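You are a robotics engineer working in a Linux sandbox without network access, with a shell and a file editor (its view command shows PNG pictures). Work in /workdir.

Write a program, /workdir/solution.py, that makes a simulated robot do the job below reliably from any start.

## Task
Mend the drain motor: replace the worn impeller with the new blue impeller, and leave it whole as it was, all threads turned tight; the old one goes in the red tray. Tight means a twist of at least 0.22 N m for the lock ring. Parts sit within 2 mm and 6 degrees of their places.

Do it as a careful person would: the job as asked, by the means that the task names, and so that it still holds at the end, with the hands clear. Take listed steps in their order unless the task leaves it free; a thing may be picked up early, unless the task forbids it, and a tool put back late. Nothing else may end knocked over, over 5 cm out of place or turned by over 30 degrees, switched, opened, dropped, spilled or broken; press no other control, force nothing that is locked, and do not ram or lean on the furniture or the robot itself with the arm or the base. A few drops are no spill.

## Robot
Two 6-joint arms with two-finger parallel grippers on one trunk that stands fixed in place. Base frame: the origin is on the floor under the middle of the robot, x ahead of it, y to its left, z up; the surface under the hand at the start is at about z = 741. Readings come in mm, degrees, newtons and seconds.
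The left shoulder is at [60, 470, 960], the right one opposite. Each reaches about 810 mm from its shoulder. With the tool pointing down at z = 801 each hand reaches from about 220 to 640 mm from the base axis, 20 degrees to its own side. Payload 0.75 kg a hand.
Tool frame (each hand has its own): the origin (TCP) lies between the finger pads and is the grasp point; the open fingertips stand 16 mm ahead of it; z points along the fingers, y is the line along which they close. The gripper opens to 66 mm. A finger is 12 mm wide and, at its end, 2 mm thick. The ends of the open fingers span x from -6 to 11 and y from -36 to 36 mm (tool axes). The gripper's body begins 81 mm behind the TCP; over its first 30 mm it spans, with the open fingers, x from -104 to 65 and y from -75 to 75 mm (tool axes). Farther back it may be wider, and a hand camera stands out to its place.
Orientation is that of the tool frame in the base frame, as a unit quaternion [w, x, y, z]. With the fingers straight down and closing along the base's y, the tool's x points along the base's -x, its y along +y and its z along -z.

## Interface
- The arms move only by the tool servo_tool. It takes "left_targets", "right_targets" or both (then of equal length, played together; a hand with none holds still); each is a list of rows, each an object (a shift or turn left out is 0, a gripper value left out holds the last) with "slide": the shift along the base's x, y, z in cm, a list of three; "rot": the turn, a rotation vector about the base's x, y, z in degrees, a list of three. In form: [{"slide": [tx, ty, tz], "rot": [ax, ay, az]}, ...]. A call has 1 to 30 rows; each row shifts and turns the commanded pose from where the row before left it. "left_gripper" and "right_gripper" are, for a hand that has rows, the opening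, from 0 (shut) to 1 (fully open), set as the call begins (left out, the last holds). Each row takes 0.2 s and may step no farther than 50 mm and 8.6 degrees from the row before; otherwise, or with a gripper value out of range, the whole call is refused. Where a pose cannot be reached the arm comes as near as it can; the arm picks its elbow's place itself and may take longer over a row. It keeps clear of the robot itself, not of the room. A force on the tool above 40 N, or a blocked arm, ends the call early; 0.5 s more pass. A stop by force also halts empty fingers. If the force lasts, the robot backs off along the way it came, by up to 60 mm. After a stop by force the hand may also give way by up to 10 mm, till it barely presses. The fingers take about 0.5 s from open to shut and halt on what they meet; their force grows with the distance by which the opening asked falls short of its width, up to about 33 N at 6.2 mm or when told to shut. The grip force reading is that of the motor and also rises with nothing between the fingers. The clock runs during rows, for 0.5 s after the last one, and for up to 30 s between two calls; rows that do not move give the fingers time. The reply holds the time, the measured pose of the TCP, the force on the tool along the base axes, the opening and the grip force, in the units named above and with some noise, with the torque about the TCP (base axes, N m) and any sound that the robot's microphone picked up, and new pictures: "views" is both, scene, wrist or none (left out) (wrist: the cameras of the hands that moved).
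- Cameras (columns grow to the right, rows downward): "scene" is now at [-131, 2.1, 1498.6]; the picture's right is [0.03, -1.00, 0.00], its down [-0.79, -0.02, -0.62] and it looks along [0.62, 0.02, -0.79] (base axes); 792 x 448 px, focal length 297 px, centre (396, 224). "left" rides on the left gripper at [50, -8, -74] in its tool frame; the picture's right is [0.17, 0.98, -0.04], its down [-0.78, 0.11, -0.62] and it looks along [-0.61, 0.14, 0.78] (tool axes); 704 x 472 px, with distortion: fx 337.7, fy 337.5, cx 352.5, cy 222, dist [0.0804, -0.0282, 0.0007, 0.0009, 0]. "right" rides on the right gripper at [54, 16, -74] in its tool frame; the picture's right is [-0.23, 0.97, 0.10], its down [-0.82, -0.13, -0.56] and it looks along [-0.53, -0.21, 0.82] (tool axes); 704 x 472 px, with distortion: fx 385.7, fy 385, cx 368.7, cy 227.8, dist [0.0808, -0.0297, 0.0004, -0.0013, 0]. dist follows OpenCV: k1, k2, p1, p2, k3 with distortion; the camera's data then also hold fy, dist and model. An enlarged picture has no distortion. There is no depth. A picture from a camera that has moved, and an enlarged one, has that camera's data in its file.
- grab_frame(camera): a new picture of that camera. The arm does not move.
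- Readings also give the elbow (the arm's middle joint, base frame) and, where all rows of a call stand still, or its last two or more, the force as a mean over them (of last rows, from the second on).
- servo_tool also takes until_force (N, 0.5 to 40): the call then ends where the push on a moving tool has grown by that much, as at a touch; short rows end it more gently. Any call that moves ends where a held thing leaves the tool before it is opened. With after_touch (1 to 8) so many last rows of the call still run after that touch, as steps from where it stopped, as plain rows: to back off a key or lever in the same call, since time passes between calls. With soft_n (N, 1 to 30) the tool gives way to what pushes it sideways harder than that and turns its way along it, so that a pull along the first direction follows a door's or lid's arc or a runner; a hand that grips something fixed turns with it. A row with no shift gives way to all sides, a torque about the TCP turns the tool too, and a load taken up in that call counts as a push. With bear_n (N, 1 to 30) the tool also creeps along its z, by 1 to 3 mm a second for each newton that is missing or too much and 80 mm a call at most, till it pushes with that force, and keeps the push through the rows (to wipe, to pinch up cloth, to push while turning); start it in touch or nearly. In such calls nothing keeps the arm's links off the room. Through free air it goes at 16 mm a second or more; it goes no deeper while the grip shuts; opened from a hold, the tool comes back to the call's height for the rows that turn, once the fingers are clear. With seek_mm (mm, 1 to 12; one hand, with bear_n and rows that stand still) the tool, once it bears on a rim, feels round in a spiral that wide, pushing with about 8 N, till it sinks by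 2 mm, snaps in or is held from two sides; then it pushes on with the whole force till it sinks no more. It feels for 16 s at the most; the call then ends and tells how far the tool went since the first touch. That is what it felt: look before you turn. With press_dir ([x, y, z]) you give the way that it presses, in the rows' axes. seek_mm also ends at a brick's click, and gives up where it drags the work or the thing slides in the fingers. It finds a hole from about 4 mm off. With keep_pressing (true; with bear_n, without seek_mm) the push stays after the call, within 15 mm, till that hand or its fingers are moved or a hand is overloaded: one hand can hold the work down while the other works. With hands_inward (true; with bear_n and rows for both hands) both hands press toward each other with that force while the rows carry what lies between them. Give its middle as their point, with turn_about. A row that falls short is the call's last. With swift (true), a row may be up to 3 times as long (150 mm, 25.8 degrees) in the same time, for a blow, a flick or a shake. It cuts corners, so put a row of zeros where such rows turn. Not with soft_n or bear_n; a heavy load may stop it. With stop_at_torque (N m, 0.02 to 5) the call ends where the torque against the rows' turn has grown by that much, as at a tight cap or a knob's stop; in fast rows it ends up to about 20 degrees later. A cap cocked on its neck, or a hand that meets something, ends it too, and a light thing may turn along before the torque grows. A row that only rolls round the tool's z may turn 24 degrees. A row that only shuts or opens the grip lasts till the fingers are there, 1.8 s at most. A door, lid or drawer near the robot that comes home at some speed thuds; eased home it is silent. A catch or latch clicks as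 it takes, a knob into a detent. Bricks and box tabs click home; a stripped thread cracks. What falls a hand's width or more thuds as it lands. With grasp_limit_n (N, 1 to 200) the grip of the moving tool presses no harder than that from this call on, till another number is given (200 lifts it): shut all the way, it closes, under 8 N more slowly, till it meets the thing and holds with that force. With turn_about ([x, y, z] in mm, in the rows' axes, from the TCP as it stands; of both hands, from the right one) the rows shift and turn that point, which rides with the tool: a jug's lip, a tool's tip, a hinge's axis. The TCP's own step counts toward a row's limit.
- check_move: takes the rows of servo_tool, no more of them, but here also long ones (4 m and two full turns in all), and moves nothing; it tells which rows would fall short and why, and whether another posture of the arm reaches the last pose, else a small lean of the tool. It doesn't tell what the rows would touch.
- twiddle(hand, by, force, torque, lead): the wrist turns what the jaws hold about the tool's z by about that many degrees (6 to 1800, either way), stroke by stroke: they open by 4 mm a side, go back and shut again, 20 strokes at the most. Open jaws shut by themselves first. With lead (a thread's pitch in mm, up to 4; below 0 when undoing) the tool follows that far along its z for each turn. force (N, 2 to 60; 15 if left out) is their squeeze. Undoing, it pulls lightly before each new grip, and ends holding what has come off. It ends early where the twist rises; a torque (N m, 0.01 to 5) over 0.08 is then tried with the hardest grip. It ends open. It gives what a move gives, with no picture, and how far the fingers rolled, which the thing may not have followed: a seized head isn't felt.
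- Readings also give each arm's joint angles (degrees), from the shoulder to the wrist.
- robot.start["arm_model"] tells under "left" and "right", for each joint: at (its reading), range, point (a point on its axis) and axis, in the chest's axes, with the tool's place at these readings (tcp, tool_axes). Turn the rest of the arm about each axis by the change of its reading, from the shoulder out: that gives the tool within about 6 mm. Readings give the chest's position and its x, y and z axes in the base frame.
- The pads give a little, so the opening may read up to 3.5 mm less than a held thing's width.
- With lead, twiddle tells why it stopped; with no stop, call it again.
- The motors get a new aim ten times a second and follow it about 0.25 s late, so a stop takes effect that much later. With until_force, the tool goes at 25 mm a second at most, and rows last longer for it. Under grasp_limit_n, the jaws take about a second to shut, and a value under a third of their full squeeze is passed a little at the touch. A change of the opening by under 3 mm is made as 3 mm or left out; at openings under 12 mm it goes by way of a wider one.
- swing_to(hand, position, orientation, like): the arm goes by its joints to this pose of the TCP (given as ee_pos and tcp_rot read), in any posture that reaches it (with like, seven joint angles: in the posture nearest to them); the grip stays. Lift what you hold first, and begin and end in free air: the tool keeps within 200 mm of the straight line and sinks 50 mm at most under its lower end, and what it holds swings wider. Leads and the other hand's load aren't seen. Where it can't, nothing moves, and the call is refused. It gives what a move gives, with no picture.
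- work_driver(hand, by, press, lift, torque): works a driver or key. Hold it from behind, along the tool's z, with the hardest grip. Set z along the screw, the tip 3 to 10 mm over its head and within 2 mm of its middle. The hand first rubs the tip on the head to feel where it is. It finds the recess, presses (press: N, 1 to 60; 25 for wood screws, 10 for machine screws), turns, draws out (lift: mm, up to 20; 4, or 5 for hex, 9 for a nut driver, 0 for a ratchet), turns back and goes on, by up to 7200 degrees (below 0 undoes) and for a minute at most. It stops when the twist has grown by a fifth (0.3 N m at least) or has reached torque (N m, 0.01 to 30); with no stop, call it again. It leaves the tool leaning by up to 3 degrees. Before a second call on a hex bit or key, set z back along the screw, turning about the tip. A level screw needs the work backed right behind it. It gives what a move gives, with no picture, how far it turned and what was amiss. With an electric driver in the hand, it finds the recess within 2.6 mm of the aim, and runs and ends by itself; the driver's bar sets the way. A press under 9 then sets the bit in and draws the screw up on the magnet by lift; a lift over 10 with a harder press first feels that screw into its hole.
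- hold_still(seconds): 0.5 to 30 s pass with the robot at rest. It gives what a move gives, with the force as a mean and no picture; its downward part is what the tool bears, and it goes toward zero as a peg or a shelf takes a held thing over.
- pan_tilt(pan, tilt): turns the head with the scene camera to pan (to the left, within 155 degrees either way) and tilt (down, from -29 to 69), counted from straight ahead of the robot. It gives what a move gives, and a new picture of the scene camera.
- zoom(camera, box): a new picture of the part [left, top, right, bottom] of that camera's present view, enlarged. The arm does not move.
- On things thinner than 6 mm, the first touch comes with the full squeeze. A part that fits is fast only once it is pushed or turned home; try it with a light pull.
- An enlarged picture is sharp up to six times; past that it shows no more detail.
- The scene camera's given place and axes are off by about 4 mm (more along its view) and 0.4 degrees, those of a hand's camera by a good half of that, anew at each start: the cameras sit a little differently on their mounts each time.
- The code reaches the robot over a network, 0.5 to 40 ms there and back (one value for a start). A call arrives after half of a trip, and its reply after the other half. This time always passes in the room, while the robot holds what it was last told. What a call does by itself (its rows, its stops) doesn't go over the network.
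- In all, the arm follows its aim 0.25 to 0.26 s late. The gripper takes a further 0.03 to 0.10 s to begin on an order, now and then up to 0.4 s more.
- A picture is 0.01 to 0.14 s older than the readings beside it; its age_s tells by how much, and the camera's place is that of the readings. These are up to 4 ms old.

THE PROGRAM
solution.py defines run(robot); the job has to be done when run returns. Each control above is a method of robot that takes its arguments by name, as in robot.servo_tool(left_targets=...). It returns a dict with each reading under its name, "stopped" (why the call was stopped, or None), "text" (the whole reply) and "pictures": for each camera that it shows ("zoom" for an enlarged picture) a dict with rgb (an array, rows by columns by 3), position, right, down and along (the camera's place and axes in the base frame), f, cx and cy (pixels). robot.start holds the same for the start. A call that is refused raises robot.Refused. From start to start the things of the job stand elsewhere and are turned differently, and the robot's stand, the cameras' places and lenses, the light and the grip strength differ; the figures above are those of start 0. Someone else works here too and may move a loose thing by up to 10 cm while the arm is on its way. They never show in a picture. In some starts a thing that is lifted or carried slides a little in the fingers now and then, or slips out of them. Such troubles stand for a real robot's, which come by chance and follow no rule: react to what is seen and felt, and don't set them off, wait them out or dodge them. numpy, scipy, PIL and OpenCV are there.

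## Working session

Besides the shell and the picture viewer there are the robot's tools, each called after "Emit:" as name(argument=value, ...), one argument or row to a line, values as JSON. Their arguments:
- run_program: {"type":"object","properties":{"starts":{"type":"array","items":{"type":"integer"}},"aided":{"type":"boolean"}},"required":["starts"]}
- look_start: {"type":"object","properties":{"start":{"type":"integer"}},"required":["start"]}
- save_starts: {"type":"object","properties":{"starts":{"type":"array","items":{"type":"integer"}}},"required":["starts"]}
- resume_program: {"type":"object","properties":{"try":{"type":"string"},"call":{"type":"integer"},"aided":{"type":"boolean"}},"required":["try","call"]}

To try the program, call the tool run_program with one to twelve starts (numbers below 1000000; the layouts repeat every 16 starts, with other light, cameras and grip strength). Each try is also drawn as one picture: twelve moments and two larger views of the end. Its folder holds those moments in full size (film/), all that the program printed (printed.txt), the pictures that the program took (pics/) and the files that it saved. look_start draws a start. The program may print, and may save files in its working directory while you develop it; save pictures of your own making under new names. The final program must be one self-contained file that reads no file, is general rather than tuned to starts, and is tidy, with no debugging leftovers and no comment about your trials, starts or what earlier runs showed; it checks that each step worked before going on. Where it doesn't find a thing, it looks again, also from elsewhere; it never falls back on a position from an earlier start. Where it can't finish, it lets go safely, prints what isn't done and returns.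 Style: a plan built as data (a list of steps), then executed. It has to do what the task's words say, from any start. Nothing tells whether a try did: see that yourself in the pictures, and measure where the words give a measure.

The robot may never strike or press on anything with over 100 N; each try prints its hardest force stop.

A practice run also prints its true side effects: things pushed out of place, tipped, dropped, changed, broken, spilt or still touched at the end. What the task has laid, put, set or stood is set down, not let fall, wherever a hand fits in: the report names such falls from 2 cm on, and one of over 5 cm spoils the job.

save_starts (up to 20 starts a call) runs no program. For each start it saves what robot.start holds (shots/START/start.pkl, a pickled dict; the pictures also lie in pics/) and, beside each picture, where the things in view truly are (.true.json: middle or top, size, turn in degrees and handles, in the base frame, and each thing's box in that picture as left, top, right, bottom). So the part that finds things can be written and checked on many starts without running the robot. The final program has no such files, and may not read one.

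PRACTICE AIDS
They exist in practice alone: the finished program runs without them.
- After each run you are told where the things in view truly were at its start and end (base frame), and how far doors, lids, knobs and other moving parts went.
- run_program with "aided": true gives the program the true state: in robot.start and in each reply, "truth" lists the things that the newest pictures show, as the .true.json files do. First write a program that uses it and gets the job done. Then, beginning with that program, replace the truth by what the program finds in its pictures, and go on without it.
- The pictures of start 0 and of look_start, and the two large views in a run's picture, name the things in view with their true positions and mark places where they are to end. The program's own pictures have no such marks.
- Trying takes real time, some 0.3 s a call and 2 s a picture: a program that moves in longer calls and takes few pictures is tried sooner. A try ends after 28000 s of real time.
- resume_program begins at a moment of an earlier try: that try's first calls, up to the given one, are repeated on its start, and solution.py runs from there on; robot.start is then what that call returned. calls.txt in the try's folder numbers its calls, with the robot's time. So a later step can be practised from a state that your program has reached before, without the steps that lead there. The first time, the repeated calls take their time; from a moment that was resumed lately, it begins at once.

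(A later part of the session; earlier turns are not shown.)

```bash
cd /workdir && wc -l src/*.py && cat src/e_job.py
```

```text
   83 src/a_head.py
  119 src/b_shapes.py
  182 src/c_vision.py
  207 src/d_arm.py
  492 src/e_job.py
   56 src/z_debug.py
 1139 total
# ----------------------------------------------------------------- the job

PAD = np.array([2.0, 0.0, 8.0])  # the middle of the finger pads in the tool frame
SEEN = 0.35                      # the share of a model's edges that must agree
RING_DOWN = 62.0                 # height of the lock ring when it is screwed down
PITCH = 2.0                      # of its thread
TIGHT = 0.45                     # N m as read: the twist asked for, the wrist's friction and a margin
ATTEMPTS = 5


@dataclass(eq=False)
class Part:
    """A part of the pump, with nominal sizes."""
    name: str
    shape: Round
    tone: tuple         # how it stands out against the board
    under: Round        # the motor as it looks without this part
    radius: float
    hold: float         # height above its underside at which it is gripped
    width: float        # its width there
    clear: float        # height of its underside above the board where it clears the motor,
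    entry: float        # where it starts to engage,
    seat: float         # and where it comes to rest
    peek: tuple         # how far out and up to hold it, for the camera to see the motor past it
    fitted: bool = True
    pose: Pose = None


class Job:
    def __init__(self, robot):
        self.robot = robot
        self.arms = [Arm(robot, side) for side in ("left", "right")]
        self.arm = None     # the arm that works on the motor
        self.level, self.scale = BENCH, 1.0
        self.map = self.bare = self.board = self.tray = self.motor = self.motor_home = None
        self.gazes = cycle([(0, 52), (12, 58), (-12, 46)])
        self.ring = Part("lock ring", RING, DARK, COVERED_MOTOR, radius=29.2, hold=11.5, width=56.2,
                         clear=106, entry=74.5, seat=67.5, peek=(-12, 8))
        self.cover = Part("pump cover", COVER, WHITE, OPEN_MOTOR, radius=24.3, hold=31, width=22.6,
                          clear=86, entry=70.5, seat=64, peek=(25, 30))
        self.worn = Part("worn impeller", WORN_IMPELLER, BROWN, BARE_MOTOR, radius=18.5, hold=26, width=12,
                         clear=72, entry=71.5, seat=52, peek=(22, 10))
        self.new = replace(self.worn, name="blue impeller", shape=NEW_IMPELLER, tone=BLUE, fitted=False)
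        self.parts = self.ring, self.cover, self.worn, self.new

    # Moving about

    def over_motor(self, height):
        return self.motor + UP * height * self.scale

    def rise(self, arm, height):
        if arm.tool.at[2] < height - 5:
            arm.move(arm.tool.shifted(UP * (height - arm.tool.at[2])), speed=15)

    def travel(self, arm, goal, **options):
        """Go up, across and down to a pose, with the other arm out of the way."""
        self.stand_aside(self.arms[arm is self.arms[0]])
        way = np.linspace(arm.tool.at, goal.at, 30)[:, :2]
        if length(way[-1] - way[0]) > 45:
            past_motor = length(way - self.motor[:2]).min() < 110
            top = max(goal.at[2], self.level + (150 * self.scale if past_motor else 105))
            self.rise(arm, top)
            arm.anchor()
            arm.move(goal.shifted(UP * (top - goal.at[2])))
        self.rise(arm, goal.at[2])
        arm.move(goal, speed=15, **options)

    def stand_aside(self, arm):
        aside = np.array([330, 0.94 * arm.shoulder[1], BENCH + 250])
        if length(aside - arm.tool.at) > 30:
            self.rise(arm, self.level + 150)
            arm.anchor()
            arm.move(arm.stance(aside), speed=40)

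    # Looking

    def survey(self):
        """Map the bench with the scene camera, each time from another side."""
        for arm in self.arms:
            self.stand_aside(arm)
        for pan, tilt in islice(self.gazes, 3):
            scene = View(self.robot.pan_tilt(pan=pan, tilt=tilt)["pictures"]["scene"])
            corners = scene.project([[x, y, self.level] for x in Survey.AREA[0] for y in Survey.AREA[1]])
            corners = corners.clip(0, scene.clear.shape[::-1])
            box = np.r_[corners.min(0), corners.max(0)].astype(int).tolist()
            self.map = Survey(View(self.robot.zoom(camera="scene", box=box)["pictures"]["zoom"]), self.level)
            trays = self.map.trays()
            if trays:
                self.tray = trays[0]
                self.bare, self.board = self.map.board(self.tray)
                return
        raise Failed("the red tray is not in sight")

    def see(self, view, shape, guess, name, least=SEEN, **search):
        agreement, pose = locate(view, shape, guess, self.scale, **search)
        if agreement < least:
            raise Failed(f"the {name} is not seen where it should be")
        return pose

    def see_motor(self, view, shape, within=10):
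        seen = self.see(view, shape, Pose(self.motor), "motor", within=within, height=0.5, tilt=0.1)
        self.motor = np.r_[seen.at[:2], self.level]

    def see_held(self, arm):
        """Measure how the load sits in the fingers; give the picture with the load left out."""
        part = arm.load
        if not self.holds(arm, part):
            raise Failed(f"the {part.name} is not in the fingers")
        view = arm.look()
        part.pose = arm.tool @ arm.held
        if part is not self.worn:
            part.pose = self.see(view, part.shape, part.pose, part.name, height=3)
            arm.held = arm.tool.inverse() @ part.pose
        if part is not self.ring:
            view.block(view.outline(part.shape, part.pose, self.scale)[0])
        log('  held', arm.held.at, turn_of(align(-UP, arm.held.axis)))
        return view

    def holds(self, arm, part):
        return abs(arm.width - part.width * self.scale) < 4

    def motor_places(self):
        return self.map.spots(DARK, 45, 28, ndimage.binary_erosion(self.board, iterations=15))

    def refind_motor(self):
        """Look for the motor where it was, then wherever the map shows something like it."""
        arm, last = self.arm, self.motor
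        for self.motor in [last] + self.motor_places():
            self.travel(arm, arm.stance(self.over_motor(150)), opening=WIDE)
            view = arm.look()
            for shape in (COVERED_MOTOR, OPEN_MOTOR):
                with suppress(Failed):
                    return self.see_motor(view, shape, within=35)
        self.motor = last

    def places_of(self, part):
        """Where to look for a loose part: where it was, where a new map shows its like, and on the motor."""
        if part.pose:
            yield part.pose.at
        self.survey()
        region = ndimage.binary_dilation(self.board, iterations=40) & (length(self.map.grid - self.motor) > 55)
        yield from self.map.spots(part.tone, 12, 0.9 * part.radius, region)
        yield self.over_motor(part.entry)

    def find(self, part):
        """Measure a loose part, and give the arm that is then open above it."""
        for place in self.places_of(part):
            arm = min(self.arms, key=lambda arm: arm.tilt_to_reach(place + UP * 105) - 5 * (arm is self.arm))
            self.travel(arm, arm.stance(place + UP * 90), opening=WIDE)
            with suppress(Failed):
                part.pose = self.see(arm.look(), part.shape, Pose(place), part.name, within=35, leans=(25,))
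                self.travel(arm, self.grasp_pose(arm, part).shifted(UP * 27))
                part.pose = self.see(arm.look(), part.shape, part.pose, part.name, within=8)
                return arm
        raise Failed(f"the {part.name} is nowhere to be seen")

    def free_spot(self, radius, cost):
        """The cheapest place on the bare board with that much room."""
        room = ndimage.distance_transform_edt(np.pad(self.bare, 1))[1:-1, 1:-1] * Survey.CELL
        for part in self.parts:
            if part.pose and not part.fitted:
                room = np.minimum(room, length((self.map.grid - part.pose.at)[..., :2]) - part.radius - 15)
        room = np.minimum(room, length(self.map.grid - self.motor) - 80)
        places, room = self.map.grid[room > 25], room[room > 25]
        if not len(places):
            raise Failed("there is no room on the board")
        return places[np.argmin(cost(places) + 10 * np.maximum(radius - room, 0))]

    def spot_for(self, arm):
        """A place near the motor that this arm reaches, and the working arm from straight above."""
        return self.free_spot(55, lambda places: length(places - self.motor)
                              + 3 * np.abs(length((places - self.arm.shoulder)[:, :2]) - 440).clip(90)
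                              + 6 * arm.tilt_to_reach(places + UP * 105))

    # Handling

    def grasp_pose(self, arm, part, roll=0.0):
        point = part.pose.place(UP * part.hold * self.scale)
        if part.shape.flats:
            roll += (heading(part.pose.axes[:, 0]) - heading(point - arm.shoulder) - roll) % 30 - 15
        tool = arm.stance(point, arm.tilt_to_reach(np.r_[point[:2], self.level + 105]), roll)
        if angle(part.pose.axis, UP) > 10:
            closing = tool.axes[:, 1]
            square = closing - part.pose.axis * (closing @ part.pose.axis)
            tool = Pose(point, align(closing, square) @ tool.axes)
        return tool @ Pose(-PAD)

    def carry_pose(self, point):
        """The working arm's pose that holds its load upright at a point."""
        tool = self.arm.stance(point, 0)
        axes = align((tool @ self.arm.held).axis, UP) @ tool.axes
        return Pose(point - axes @ self.arm.held.at, axes)

    def close_on(self, arm, part, roll=0.0):
        goal = self.grasp_pose(arm, part, roll)
        for height, tolerance in ((20, 1.2), (0, 0.7)):
            arm.move(goal.shifted(UP * height), speed=6, opening=part.width + 16)
            arm.trim(goal.place(PAD), PAD, tolerance)
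        arm.grip(0)
        if not self.holds(arm, part):
            raise Failed(f"the fingers missed the {part.name}")
        arm.load, arm.held = part, arm.tool.inverse() @ part.pose

    def let_go(self, arm):
        part, arm.load = arm.load, None
        part.pose = arm.tool @ arm.held
        arm.relax()
        arm.grip(part.width + 16)
        arm.move(arm.tool.shifted(UP * 32), speed=8)

    def lower(self, arm, depth, lag):
        """Go down in small steps till the hand lags behind, as its load bears on something."""
        start = arm.tool
        for down in np.arange(3, depth + lag + 3, 3):
            arm.move(start.shifted(-UP * down), free=False)
            if arm.tool.at[2] - start.at[2] + down > lag or start.at[2] - arm.tool.at[2] > depth:
                return

    def pick(self, part):
        """Take a part that lies loose; give the arm that holds it."""
        arm = self.find(part)
        self.close_on(arm, part)
        arm.move(arm.tool.shifted(UP * 20), speed=5)
        self.see_held(arm)
        return arm

    def hover(self, arm, spot):
        """Hold the load a little above a spot, as nearly upright as the arm can."""
        upright = np.degrees(np.arctan2(-arm.held.axis[0], -arm.held.axis[2]))
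        tool = arm.reachable(arm.stance(spot + UP * 80, np.clip(upright, -35, 40)))
        placed = tool @ arm.held
        self.travel(arm, tool.shifted(spot - placed.at + UP * (28 + arm.load.radius * length(placed.axis[:2]))))

    def set_down(self, arm):
        arm.move(arm.tool.shifted(UP * -16), speed=6)
        self.lower(arm, 30, lag=3.5)
        self.let_go(arm)

    def put_aside(self, arm):
        self.hover(arm, self.spot_for(arm))
        self.set_down(arm)

    def fetch(self, part):
        """Get a part into the working arm's fingers, straight, by way of the board where need be."""
        for _ in range(4):
            arm = self.pick(part)
            if arm is self.arm and angle(arm.held.axis, -UP) < 6:
                return
            self.put_aside(arm)
        raise Failed(f"the {part.name} does not sit straight in the fingers")

    # The lock ring

    def see_ring(self, roll=0.0):
        """Measure the ring on the motor; give how far it stands above its place."""
        arm, ring = self.arm, self.ring
        ring.pose = Pose(np.r_[self.motor[:2], ring.pose.at[2]], turn(UP * heading(ring.pose.axes[:, 0])))
        self.travel(arm, self.grasp_pose(arm, ring, roll).shifted(UP * 32), opening=WIDE)
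        view = arm.look()
        self.see_motor(view, COVERED_MOTOR)
        guess = Pose(np.r_[self.motor[:2], ring.pose.at[2]], ring.pose.axes)
        ring.pose = self.see(view, RING, guess, ring.name, least=0.25, within=2, tilt=0.5)
        log('  RING height', round((ring.pose.at[2] - self.level) / self.scale, 1))
        return (ring.pose.at[2] - self.level) / self.scale - RING_DOWN

    def grip_ring(self, roll=0.0):
        height = self.see_ring(roll)
        self.close_on(self.arm, self.ring, roll)
        return height

    def turn_ring(self, start, by, push):
        """Turn the gripped ring along its thread; the push keeps the motor from turning along."""
        pivot = Pose(start.place(PAD))
        screw = Pose(UP * by / 360 * PITCH * self.scale, turn(UP * by))
        self.arm.move(pivot @ screw @ pivot.inverse() @ start, free=False, push=push)

    def unscrew(self):
        """Undo the ring stroke by stroke, till it follows a light pull."""
        arm = self.arm
        for _ in range(8):
            height = self.grip_ring(-135)
            self.turn_ring(arm.tool, 270, push=12 if height < 1 else 6)
            if height > 3.3:
                rest = arm.tool
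                arm.move(rest.shifted(UP * 11), speed=3, free=False)
                if arm.tool.at[2] - rest.at[2] > 4.5:
                    return
                arm.move(rest, speed=3, free=False)
            self.let_go(arm)
        raise Failed("the lock ring does not come off")

    def slide_motor(self, to):
        """Shift the whole motor by its ring, with most of its weight taken off the board."""
        arm = self.arm
        self.grip_ring()
        start, shift = arm.tool, to - self.motor
        for offset in (UP * 10, shift + UP * 10, shift):
            arm.move(start.shifted(offset), speed=4, free=False)
        self.motor = self.motor + (arm.tool.at - start.at) * [1, 1, 0]
        self.let_go(arm)

    def calibrate(self):
        """Measure the whole motor, and the working arm's errors with it, from several sides."""
        arm, sightings, pose, self.scale = self.arm, [], Pose(self.motor), 1.0
        for height, out, roll, within in ((165, 0, 0, 40), (135, 0, 0, 12), (135, -25, 0, 8), (170, 10, 0, 8),
                                          (135, 0, 110, 10), (135, 0, -110, 10)):
            point = pose.place(UP * 95) + arm.facing(pose.at) @ [out, 0, height - 95]
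            self.travel(arm, arm.stance(point, roll=roll), opening=WIDE)
            view = arm.look()
            pose = self.see(view, WHOLE_MOTOR, pose, "motor", within=within)
            sightings.append((arm.flange, arm.hand(arm.flange).inverse() @ view.camera,
                              view.camera.inverse() @ pose @ Pose(UP * 95)))
        middle, self.scale = arm.calibrate(sightings)
        self.motor = middle - UP * 95 * self.scale
        self.level = self.motor[2]
        self.ring.pose = Pose(self.over_motor(RING_DOWN), pose.axes)
        log('CAL', self.motor, round(self.scale, 4), 'lean', arm.lean, 'mount', arm.mount.at + arm.fingers, 'worst', np.abs(arm.misfit).max().round(1))

    def take_off(self, arm, part):
        """Lift a part clear of the motor."""
        if part is self.ring:
            self.unscrew()
        else:
            self.travel(arm, arm.stance(self.over_motor(part.seat + part.hold + 38)), opening=WIDE)
            self.see_motor(arm.look(), COVERED_MOTOR if part is self.cover else OPEN_MOTOR, within=15)
            part.pose = Pose(self.over_motor(part.seat))
            self.close_on(arm, part)
        arm.move(arm.tool.shifted(self.over_motor(part.clear + 12) - arm.tool.place(arm.held.at)), speed=5)
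        self.see_held(arm)
        part.fitted = False
        return arm

    def engage(self, part):
        """Hold a part over the motor and lower it, again and again till it enters."""
        arm = self.arm
        for offsets in (((0, 0), (0, 0), (0, 0)), ((0, 0), (0.9, 0), (-0.9, 0)), ((0, 0), (0, 0.9), (0, -0.9))):
            facing, (out, up) = arm.facing(self.motor), part.peek
            self.travel(arm, self.carry_pose(self.over_motor(part.clear) + facing @ [out, 0, up]))
            self.see_motor(self.see_held(arm), part.under)
            arm.move(self.carry_pose(self.over_motor(part.clear + 8)), speed=8)
            for offset in offsets:
                mouth = self.over_motor(part.entry) + facing @ [*offset, 0]
                arm.move(self.carry_pose(mouth + UP * 5), speed=6)
                arm.trim(mouth, arm.held.at, 0.4)
                self.lower(arm, (arm.tool.place(arm.held.at) - mouth)[2] + 5, lag=5)
                log('  PECK', offset, (arm.tool.place(arm.held.at) - self.over_motor(part.entry)) @ facing)
                if (arm.tool.place(arm.held.at) - mouth)[2] < -3:
                    return
        raise Failed(f"the {part.name} does not go on")

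    # The steps of the plan

    def find_motor(self):
        self.survey()
        for self.motor in self.motor_places():
            self.arm = min(self.arms, key=lambda arm: length(self.motor - arm.shoulder) - 30 * (arm.side == "left"))
            with suppress(Failed):
                return self.calibrate()
        raise Failed("the motor is nowhere to be seen")

    def draw_in(self):
        """Bring the motor nearer if the hand cannot stand upright over it."""
        beyond = length((self.motor - self.arm.shoulder)[:2]) - 550
        if beyond > 10:
            self.motor_home = self.motor if self.motor_home is None else self.motor_home
            self.slide_motor(self.motor - self.arm.facing(self.motor)[:, 0] * beyond)
            self.calibrate()
        self.survey()

    def set_aside(self, part):
        self.put_aside(self.take_off(self.arm, part) if part.fitted else self.pick(part))

    def discard(self, part):
        places = np.array([self.motor, self.tray]) + UP * 105
        arm = min(self.arms, key=lambda arm: arm.tilt_to_reach(places).max() - 12 * (arm is self.arm))
        arm = self.take_off(arm, part) if part.fitted else self.pick(part)
        around = turn(np.outer(np.arange(0, 360, 10), UP))[:, 0] * 30
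        for _ in range(3):
            self.hover(arm, self.tray + UP * 4)
            if self.see_held(arm).red_share(self.tray + UP * 4 + around) > 0.8:
                self.set_down(arm)
                if arm.look().red_share(part.pose.at + around / 3) > 0.5:
                    raise Failed(f"the {part.name} is not seen in the tray")
                return
            self.survey()
        raise Failed("the red tray is not under the hand")

    def fit(self, part):
        arm = self.arm
        self.fetch(part)
        self.engage(part)
        arm.move(self.carry_pose(self.over_motor(part.seat)), speed=2, free=False)
        arm.move(arm.tool, free=False, push=10)
        log('  HOME', (arm.tool.place(arm.held.at) - self.over_motor(part.seat)) @ arm.facing(self.motor))
        self.let_go(arm)
        arm.grip(WIDE)
        view = arm.look()
        self.see_motor(view, OPEN_MOTOR if part is self.new else COVERED_MOTOR)
        part.pose = self.see(view, part.shape, Pose(self.over_motor(part.seat)), part.name, least=0.2, within=0.3)
        log('  SEATED', part.pose.at - self.over_motor(part.seat), angle(part.pose.axis, UP).round(1))
        part.fitted = True

    def tighten(self):
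        arm = self.arm
        for _ in range(8):
            height = self.grip_ring(135)
            start, turned = arm.tool, 0
            while turned < 270 and arm.twist < TIGHT:
                turned += 6 if arm.twist < TIGHT / 2 else 2
                self.turn_ring(start, -turned, push=5 if height > 4.5 else 12)
            twist = arm.twist
            log('  TWIST', turned, twist)
            self.let_go(arm)
            if twist >= TIGHT:
                if self.see_ring() < 1.5:
                    return
                self.unscrew()
                self.lower(arm, 15, lag=3)
                self.let_go(arm)
        raise Failed("the lock ring does not run down tight")

    def clear_up(self):
        if self.motor_home is not None:
            self.slide_motor(self.motor_home)
        for arm in self.arms:
            self.stand_aside(arm)

    def regroup(self):
        """Get back to empty hands and a fresh view, after a step has gone wrong."""
        for arm in self.arms:
            if arm.load and arm.load.fitted:
                self.let_go(arm)
            elif not (arm.load and self.holds(arm, arm.load)):
                if arm.load:
                    arm.load.pose = arm.load = None
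                arm.relax()
                arm.grip(arm.width + 25)
        self.survey()
        for arm in self.arms:
            if arm.load:
                self.put_aside(arm)
        if self.ring.pose or not self.ring.fitted:
            self.refind_motor()


class Step(NamedTuple):
    words: str
    action: Callable
    arguments: tuple = ()


def plan(job):
    return [
        Step("find the motor", job.find_motor),
        Step("have the motor within reach", job.draw_in),
        Step("unscrew the lock ring and set it aside", job.set_aside, (job.ring,)),
        Step("lift off the pump cover and set it aside", job.set_aside, (job.cover,)),
        Step("lay the worn impeller in the red tray", job.discard, (job.worn,)),
        Step("push the blue impeller onto the shaft", job.fit, (job.new,)),
        Step("put the pump cover back", job.fit, (job.cover,)),
        Step("put the lock ring back", job.fit, (job.ring,)),
        Step("turn the lock ring tight", job.tighten),
        Step("leave the motor in its place, with the hands clear", job.clear_up),
    ]


def carry_out(job, step):
    """Try a step till it has worked; tell whether it has."""
    troubles = Failed, job.robot.Refused
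    for _ in range(ATTEMPTS):
        try:
            log('STEP', step.words)
            step.action(*step.arguments)
            return True
        except troubles as trouble:
            print(f"Trouble in '{step.words}': {trouble}")
        for _ in range(ATTEMPTS):
            with suppress(*troubles):
                job.regroup()
                break
    return False


def run(robot):
    job = Job(robot)
    steps = plan(job)
    while steps and carry_out(job, steps[0]):
        steps.pop(0)
    for arm in job.arms:
        with suppress(Failed, robot.Refused):
            job.stand_aside(arm)
    print("Not done: " + "; ".join(step.words for step in steps) if steps else "The drain motor is mended.")
```

```bash
cd /workdir && cat src/a_head.py src/b_shapes.py
```

```text
"""Replace the worn impeller of the drain motor with the new blue one.

The scene camera finds the things roughly. The hand cameras then measure each
part against an edge model, and the arms close in on what is measured.
Lengths are in mm, angles in degrees, and the frame is the robot's base.
"""
from contextlib import suppress
from dataclasses import dataclass, replace
from itertools import cycle, islice
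from typing import Callable, NamedTuple

import cv2
import numpy as np
from scipy import ndimage
from scipy.optimize import least_squares
from scipy.spatial.transform import Rotation

UP = np.array([0.0, 0.0, 1.0])
TOOL_DOWN = np.diag([-1.0, 1.0, -1.0])
WIDE = 66.0           # full opening of a gripper
BENCH = 750.0         # first guess of the work height, until it is measured
REACH = 588.0         # usable distance from shoulder to wrist
HAND = 200.0          # distance from wrist to TCP


class Failed(Exception):
    """A step did not have the effect that it should have."""


# ---------------------------------------------------------------- geometry

def turn(vector):
    """Rotation matrix of a rotation vector."""
    return Rotation.from_rotvec(np.radians(vector)).as_matrix()


def turn_of(matrix):
    """Rotation vector of a rotation matrix."""
    return np.degrees(Rotation.from_matrix(matrix).as_rotvec())


def length(vector):
    return np.linalg.norm(vector, axis=-1)


def unit(vector):
    return vector / (length(vector)[..., None] + 1e-12)


def angle(a, b):
    return np.degrees(np.arctan2(length(np.cross(a, b)), a @ b))


def align(a, b):
    """The smallest rotation that takes direction a to direction b."""
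    return turn(unit(np.cross(a, b)) * angle(a, b))


def heading(vector):
    return np.degrees(np.arctan2(vector[1], vector[0]))


class Pose(NamedTuple):
    at: np.ndarray
    axes: np.ndarray = np.eye(3)

    @property
    def axis(self):
        return self.axes[:, 2]

    def __matmul__(self, other):
        return Pose(self.at + self.axes @ other.at, self.axes @ other.axes)

    def inverse(self):
        return Pose(-self.at @ self.axes, self.axes.T)

    def place(self, points):
        return self.at + np.asarray(points, float) @ self.axes.T

    def shifted(self, by):
        return Pose(self.at + by, self.axes)


# ------------------------------------------------------------- edge models
# A model gives points on its edges, a direction at each that crosses the edge
# toward the higher tone, and which of the points the eye can see. A tone is a
# weighting of red, green and blue. Sizes are nominal: the scale is measured.

LIGHT = (0.33, 0.33, 0.33)
DARK = (-0.33, -0.33, -0.33)
WHITE = (-0.3, 0.0, 1.3)
BLUE = (-1.0, 0.0, 1.0)
BROWN = (0.9, 0.0, -1.5)


class Rim(NamedTuple):
    radius: float
    height: float
    outward: int        # +1 where the tone is higher outside the rim, else -1
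    side: int = 0       # +1: only the side near the eye shows, -1: only the far side
    flats: int = 0      # the number of sides, where it is a polygon


@dataclass(frozen=True)
class Round:
    """A turned part that stands on the origin with its axis along z."""
    tone: tuple
    rims: tuple
    solids: tuple = ()  # cylinders (radius, bottom, top) that hide edges
    stem: tuple = ()    # a cylinder of high tone whose outline shows

    @property
    def flats(self):
        return max(rim.flats for rim in self.rims)

    @property
    def middle(self):
        return np.mean([rim.height for rim in self.rims])

    def edges(self, eye):
        pieces = [self._rim(rim, eye) for rim in self.rims]
        if self.stem:
            radius, bottom, top = self.stem
            for side in np.outer([1, -1], unit(np.cross(UP, eye))):
                points = side * radius + np.outer(np.linspace(bottom, top, 8), UP)
                pieces.append((points, np.tile(-side, (8, 1)), np.tile(UP, (8, 1)), np.ones(8, bool)))
        points, across, along, shown = map(np.concatenate, zip(*pieces))
        return points, across, along, shown & ~self._hidden(points, eye)

    @staticmethod
    def _rim(rim, eye):
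        count = 48 if rim.radius > 8 else 24
        place = facing = (np.arange(count) + 0.5) * 2 * np.pi / count
        radius = np.full(count, rim.radius)
        if rim.flats:
            pitch = 2 * np.pi / rim.flats
            facing = (place // pitch + 0.5) * pitch
            radius = rim.radius * np.cos(pitch / 2) / np.cos(place - facing)
        points = np.c_[radius * np.cos(place), radius * np.sin(place), np.full(count, rim.height)]
        out = np.c_[np.cos(facing), np.sin(facing), np.zeros(count)]
        shown = rim.side * ((eye - points) * out).sum(1) >= 0
        return points, out * rim.outward, np.cross(UP, out), shown

    def _hidden(self, points, eye):
        sight = eye - points
        nearest = -(points[:, :2] * sight[:, :2]).sum(1) / (sight[:, :2] ** 2).sum(1)
        hidden = np.zeros(len(points), bool)
        for radius, *ends in self.solids:
            enter, leave = np.sort([(end - points[:, 2]) / sight[:, 2] for end in ends], 0).clip(0)
            step = np.clip(nearest, enter, leave)[:, None]
            hidden |= (leave > 0.002) & (length((points + step * sight)[:, :2]) < radius)
        return hidden


@dataclass(frozen=True)
class Fingers:
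    """The two fingers in the tool frame, as the hand's camera sees them."""
    opening: float
    tone = LIGHT
    flats = middle = 0
    LINES = (((-13.17, 3.51, -20), (-1.31, 0.23, 13), (-1, 0, 0), 14),
             ((0.5, -0.12, 16.47), (7, -0.12, 16.44), (0, 0, 1), 10),
             ((10.48, 3.33, 13), (15.49, 14.4, -12), (1, 0, 0), 14))
    CORNERS = ((-1.5, 0, 16.5), (9.5, 0, 16.5), (10, 2.5, 16), (-27, 7.5, -60),
               (-27, 36, -60), (22, 29, -45), (22, 5, -45))

    def edges(self, eye):
        pieces = []
        for mirror in np.array([[1, 1, 1], [1, -1, 1]]):
            for start, end, across, count in self.LINES:
                points = (np.linspace(start, end, count) + [0, self.opening / 2, 0]) * mirror
                along = np.tile(unit(points[1] - points[0]), (count, 1))
                pieces.append((points, np.tile(across, (count, 1)), along, np.ones(count, bool)))
        return tuple(map(np.concatenate, zip(*pieces)))

    def bodies(self):
        corners = np.add(self.CORNERS, [0, self.opening / 2, 0])
        return corners, corners * [1, -1, 1]


def ring_rims(base):
    return (Rim(17.75, base + 17.2, -1, 1), Rim(27.7, base + 17.2, 1, 1, 12),
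            Rim(29.2, base + 15.6, 1, -1, 12), Rim(29.2, base + 0.6, 1, 1, 12))


def spout_rims(base):
    return Rim(8.77, base + 42, 1), Rim(12.05, base + 40.63, -1, -1)


HOUSING_RIMS = Rim(20.57, 68.75, 1, 1), Rim(24.45, 69.3, 1, -1)
IMPELLER_RIMS = Rim(18.5, 0.3, -1, 1), Rim(18.5, 2.0, -1, -1), Rim(6.45, 32.9, -1, -1)

WHOLE_MOTOR = Round(LIGHT, ring_rims(62) + spout_rims(64), ((12, 79, 103), (27.5, 62, 77)))
COVERED_MOTOR = Round(WHITE, spout_rims(64))
OPEN_MOTOR = Round(LIGHT, HOUSING_RIMS, ((6, 52, 86),))
BARE_MOTOR = Round(LIGHT, HOUSING_RIMS + (Rim(3.0, 71.3, -1),))
RING = Round(LIGHT, ring_rims(0), ((12, 17, 44), (27.5, 0, 15)))
COVER = Round(WHITE, spout_rims(0) + (Rim(24.3, 6.25, -1, 1), Rim(24.3, 10.3, -1, -1)), ((12, 11, 39),))
NEW_IMPELLER = Round(BLUE, IMPELLER_RIMS, ((6, 2, 32),), (6.5, 20, 32))
WORN_IMPELLER = Round(BROWN, IMPELLER_RIMS, ((6, 2, 32),), (6.5, 20, 32))
```

```bash
cd /workdir && cat src/c_vision.py
```

```text
# ------------------------------------------------------------------ vision

class View:
    """A picture with the place of its camera."""

    def __init__(self, picture):
        axes = np.array([picture["right"], picture["down"], picture["along"]]).T
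        self.camera = Pose(np.array(picture["position"], float), Rotation.from_matrix(axes).as_matrix())
        self.focal = np.array([picture["f"], picture.get("fy", picture["f"])])
        self.centre = np.array([picture["cx"], picture["cy"]], float)
        self.distortion = np.array(picture.get("dist", np.zeros(5)), float)
        self.rgb = cv2.GaussianBlur(np.asarray(picture["rgb"], np.float32), (0, 0), 0.8)
        self.clear = np.pad(np.ones(np.subtract(self.rgb.shape[:2], 6), np.uint8), 3)

    def project(self, points):
        local = (np.asarray(points, float) - self.camera.at) @ self.camera.axes
        depth = np.maximum(local[..., 2], 1.0)
        x, y = local[..., 0] / depth, local[..., 1] / depth
        k1, k2, p1, p2, k3 = self.distortion
        r = np.minimum(x * x + y * y, 2.0)
        gain = 1 + r * (k1 + r * (k2 + r * k3))
        bent = [x * gain + 2 * p1 * x * y + p2 * (r + 2 * x * x),
                y * gain + 2 * p2 * x * y + p1 * (r + 2 * y * y)]
        return np.stack(bent, -1) * self.focal + self.centre

    def pixel_size(self, point):
        return length(point - self.camera.at) / self.focal[0]

    def block(self, points):
        """Leave out of all measurements what lies behind a convex body."""
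        hull = cv2.convexHull(self.project(points).clip(-4000, 4000).astype(np.int32))
        cv2.fillConvexPoly(self.clear, hull, 0)
        cv2.polylines(self.clear, [hull], True, 0, 6)

    def red_share(self, points):
        """The share of the visible points at which the picture is red."""
        pixels = self.project(points)
        red, green, blue = (sample(self.rgb[..., k], pixels) for k in range(3))
        clear = sample(self.clear, pixels, 0) > 0
        log('  RED', clear.sum(), np.percentile(np.r_[(red * blue / green ** 2)[clear], 1], [10, 50, 90]), np.percentile(np.r_[(red / green)[clear], 1], [10, 50, 90]))
        return np.sum(clear & (red * blue > 1.4 * green ** 2)) / max(clear.sum(), 1)

    def outline(self, shape, pose, scale):
        """A model's visible edge points, and their normals in the picture."""
        points, across, along, shown = shape.edges(pose.inverse().place(self.camera.at) / scale)
        points = pose.place(points[shown] * scale)
        pixels = self.project(points)
        across, along = (self.project(points + 0.1 * way[shown] @ pose.axes.T) - pixels for way in (across, along))
        normals = unit(along[:, ::-1] * [-1, 1])
        return points, normals * np.sign((normals * across).sum(1))[:, None]


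def sample(image, pixels, order=1):
    return ndimage.map_coordinates(image, [pixels[..., 1], pixels[..., 0]], order=order, mode="nearest")


def sweep(view, tone, shape, pose, scale, within):
    """Shift a model through a grid of places; give the best contrast and its pose."""
    points, normals = view.outline(shape, pose, scale)
    sight = points.mean(0) - view.camera.at
    step = max(2.0, within / 20 / view.pixel_size(points.mean(0)))
    side = np.arange(-within, within + 0.1, step * view.pixel_size(points.mean(0)))
    deep = np.linspace(-1, 1, 7 if within > 6 else 3) * min(within, 18) * 0.8
    grid = np.stack(np.meshgrid(side, side, deep), -1).reshape(-1, 3) @ align(UP, unit(-sight)).T
    points, normals = points[::2], normals[::2] * (step + 0.5)
    pixels = view.project(points + grid[:, None])
    contrast = sample(tone, pixels + normals, 0) - sample(tone, pixels - normals, 0)
    score = (np.tanh(contrast / 20) * sample(view.clear, pixels, 0)).mean(1)
    return score.max(), pose.shifted(grid[score.argmax()])


def nearest_edges(view, tone, points, normals, span):
    """The rising edge near each point along its normal, its strength, and whether it is in view."""
    pixels = view.project(points)
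    steps = np.arange(-span - 1, span + 1.01, 0.5)
    profile = sample(tone, pixels[:, None] + steps[:, None] * normals[:, None])
    rise, steps = profile[:, 2:] - profile[:, :-2], steps[1:-1]
    best = (rise * np.exp(-0.8 * (steps / span) ** 2)).argmax(1).clip(1, len(steps) - 2)
    before, peak, after = (rise[np.arange(len(best)), best + k] for k in (-1, 0, 1))
    offset = steps[best] + np.clip((before - after) / np.minimum(before - 2 * peak + after, -1e-6), -1, 1) / 4
    clear = sample(view.clear, pixels, 0) > 0
    strength = np.clip((peak - 1.5) / 7, 0, 1) * (clear & (peak >= before) & (peak >= after))
    return pixels + offset[:, None] * normals, strength, clear


def refine(view, tone, shape, pose, scale, prior, spread, spans):
    """Fit a model's edges to the picture's; give the share that agree and the pose."""
    pivot = Pose(UP * shape.middle * scale)
    for span in spans:
        points, normals = view.outline(shape, pose, scale)
        edges, strength, clear = nearest_edges(view, tone, points, normals, span)
        centre = (pose @ pivot).at

        def misfit(change):
            moved = centre + change[:3] + (points - centre) @ turn(change[3:]).T
            return ((view.project(moved) - edges) * normals).sum(1)

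        start = misfit(np.zeros(6))
        slope = np.array([(misfit(nudge * 1e-3) - start) * 1e3 for nudge in np.diag(spread)]).T
        drift = np.r_[centre - (prior @ pivot).at, turn_of(align(prior.axis, pose.axis))] / spread
        change = np.zeros(6)
        for width in np.array([2, 1, 0.7, 0.5, 0.4, 0.4]) * span:
            weight = 4 * strength / (1 + ((start + slope @ change) / width) ** 2) ** 2
            change = np.linalg.solve(slope.T * weight @ slope + np.eye(6), -slope.T @ (weight * start) - drift)
        pose = Pose(centre + (change * spread)[:3], turn((change * spread)[3:]) @ pose.axes) @ pivot.inverse()
    return (np.sqrt(strength) * np.exp(-0.7 * (start + slope @ change) ** 2)).sum() / max(clear.sum(), 30), pose


def locate(view, shape, guess, scale, within=6.0, height=20.0, tilt=5.0, leans=()):
    """Find a model near a guess; give the share of its edges that agree, and its pose.

    within is how far to search; height and tilt tell how uncertain the guess
    is in these; leans are further tilts to try in every direction.
    """
    tone = view.rgb @ np.float32(shape.tone)
    tries = [guess.axes @ turn(UP * yaw) for yaw in ((0, 10, -10) if shape.flats else (0,))]
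    tries += [turn(turn(UP * way)[0] * lean) for lean in leans for way in range(0, 360, 45 if lean < 45 else 20)]
    starts = sorted((sweep(view, tone, shape, Pose(guess.at, axes), scale, within) for axes in tries),
                    key=lambda start: -start[0])
    spread = np.array([within, within, height, tilt, tilt, 10.0 if shape.flats else 0.01])
    fits = [refine(view, tone, shape, pose, scale, Pose(guess.at, pose.axes), spread, spans)
            for pose in [guess] + [pose for _, pose in starts[:3]]
            for spans in ((12, 9, 7, 5, 4, 3, 2, 2), (4, 3, 3, 2, 2))]
    return max(fits, key=lambda fit: fit[0])


class Survey:
    """The bench as a map from above, made from one picture of the scene camera."""
    CELL = 2.0
    AREA = (200.0, 740.0), (-480.0, 520.0)

    def __init__(self, view, level):
        self.view, self.level = view, level
        self.grid = np.stack(np.meshgrid(*(np.arange(*span, self.CELL) for span in self.AREA), [level],
                                         indexing="ij"), -1)[:, :, 0]

    def colours(self, height):
        pixels = self.view.project(self.grid + UP * height)
        return np.array([sample(self.view.rgb[..., k], pixels) for k in range(3)]) + 8

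    def blur(self, image, radius):
        return cv2.GaussianBlur(image.astype(np.float32), (0, 0), radius / self.CELL)

    def peaks(self, score, least):
        """The places of the highest peaks of a score, best first."""
        tops = (score == ndimage.maximum_filter(score, 25)) & (score > least)
        return list(self.grid[tops][np.argsort(-score[tops])][:3])

    def trays(self):
        red, green, blue = self.colours(14)
        redness = np.log(red / np.maximum(green, blue))
        found = []
        for place in self.peaks(self.blur(redness, 20) - self.blur(redness, 70), 0.15):
            near = length(self.grid - place)
            mask = (redness > 0.7 * np.median(redness[near < 25])) & (near < 95)
            labels, _ = ndimage.label(ndimage.binary_opening(ndimage.binary_fill_holes(mask), iterations=3))
            mask = (labels == np.median(labels[near < 25])) & (labels > 0)
            if 7000 < mask.sum() * self.CELL ** 2 < 16000 and near[mask].max() < 92:
                found.append(self.grid[mask].mean(0))
        return found

    def board(self, tray):
        """Masks of the bare wood of the board that the tray stands on, and of the whole board."""
        colours = np.log(self.colours(0))
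        around = colours[:, np.abs(length(self.grid - tray) - 88) < 10]
        wood = np.median(around[:, around[1] > np.median(around[1])], 1)
        smooth = ndimage.morphological_gradient(colours[1], 3) < 0.16
        for _ in range(2):
            off = colours - wood[:, None, None]
            alike = smooth & (np.abs(off[1]) < 0.32) & (np.abs(off - off[1]).max(0) < 0.13)
            labels, _ = ndimage.label(ndimage.binary_opening(alike, iterations=2))
            bare = labels == 1 + np.bincount(labels.ravel(), minlength=2)[1:].argmax()
            wood = np.median(colours[:, bare], 1)
        hull = cv2.convexHull(cv2.findNonZero(bare.astype(np.uint8)))
        return bare, cv2.fillConvexPoly(np.zeros(bare.shape, np.uint8), hull, 1) > 0

    def spots(self, tone, height, radius, region):
        """Places in a region where a thing of that size and tone stands out."""
        image = np.tensordot(tone, self.colours(height), 1)
        return self.peaks((self.blur(image, radius * 0.6) - self.blur(image, radius * 2)) * region, 8)
```

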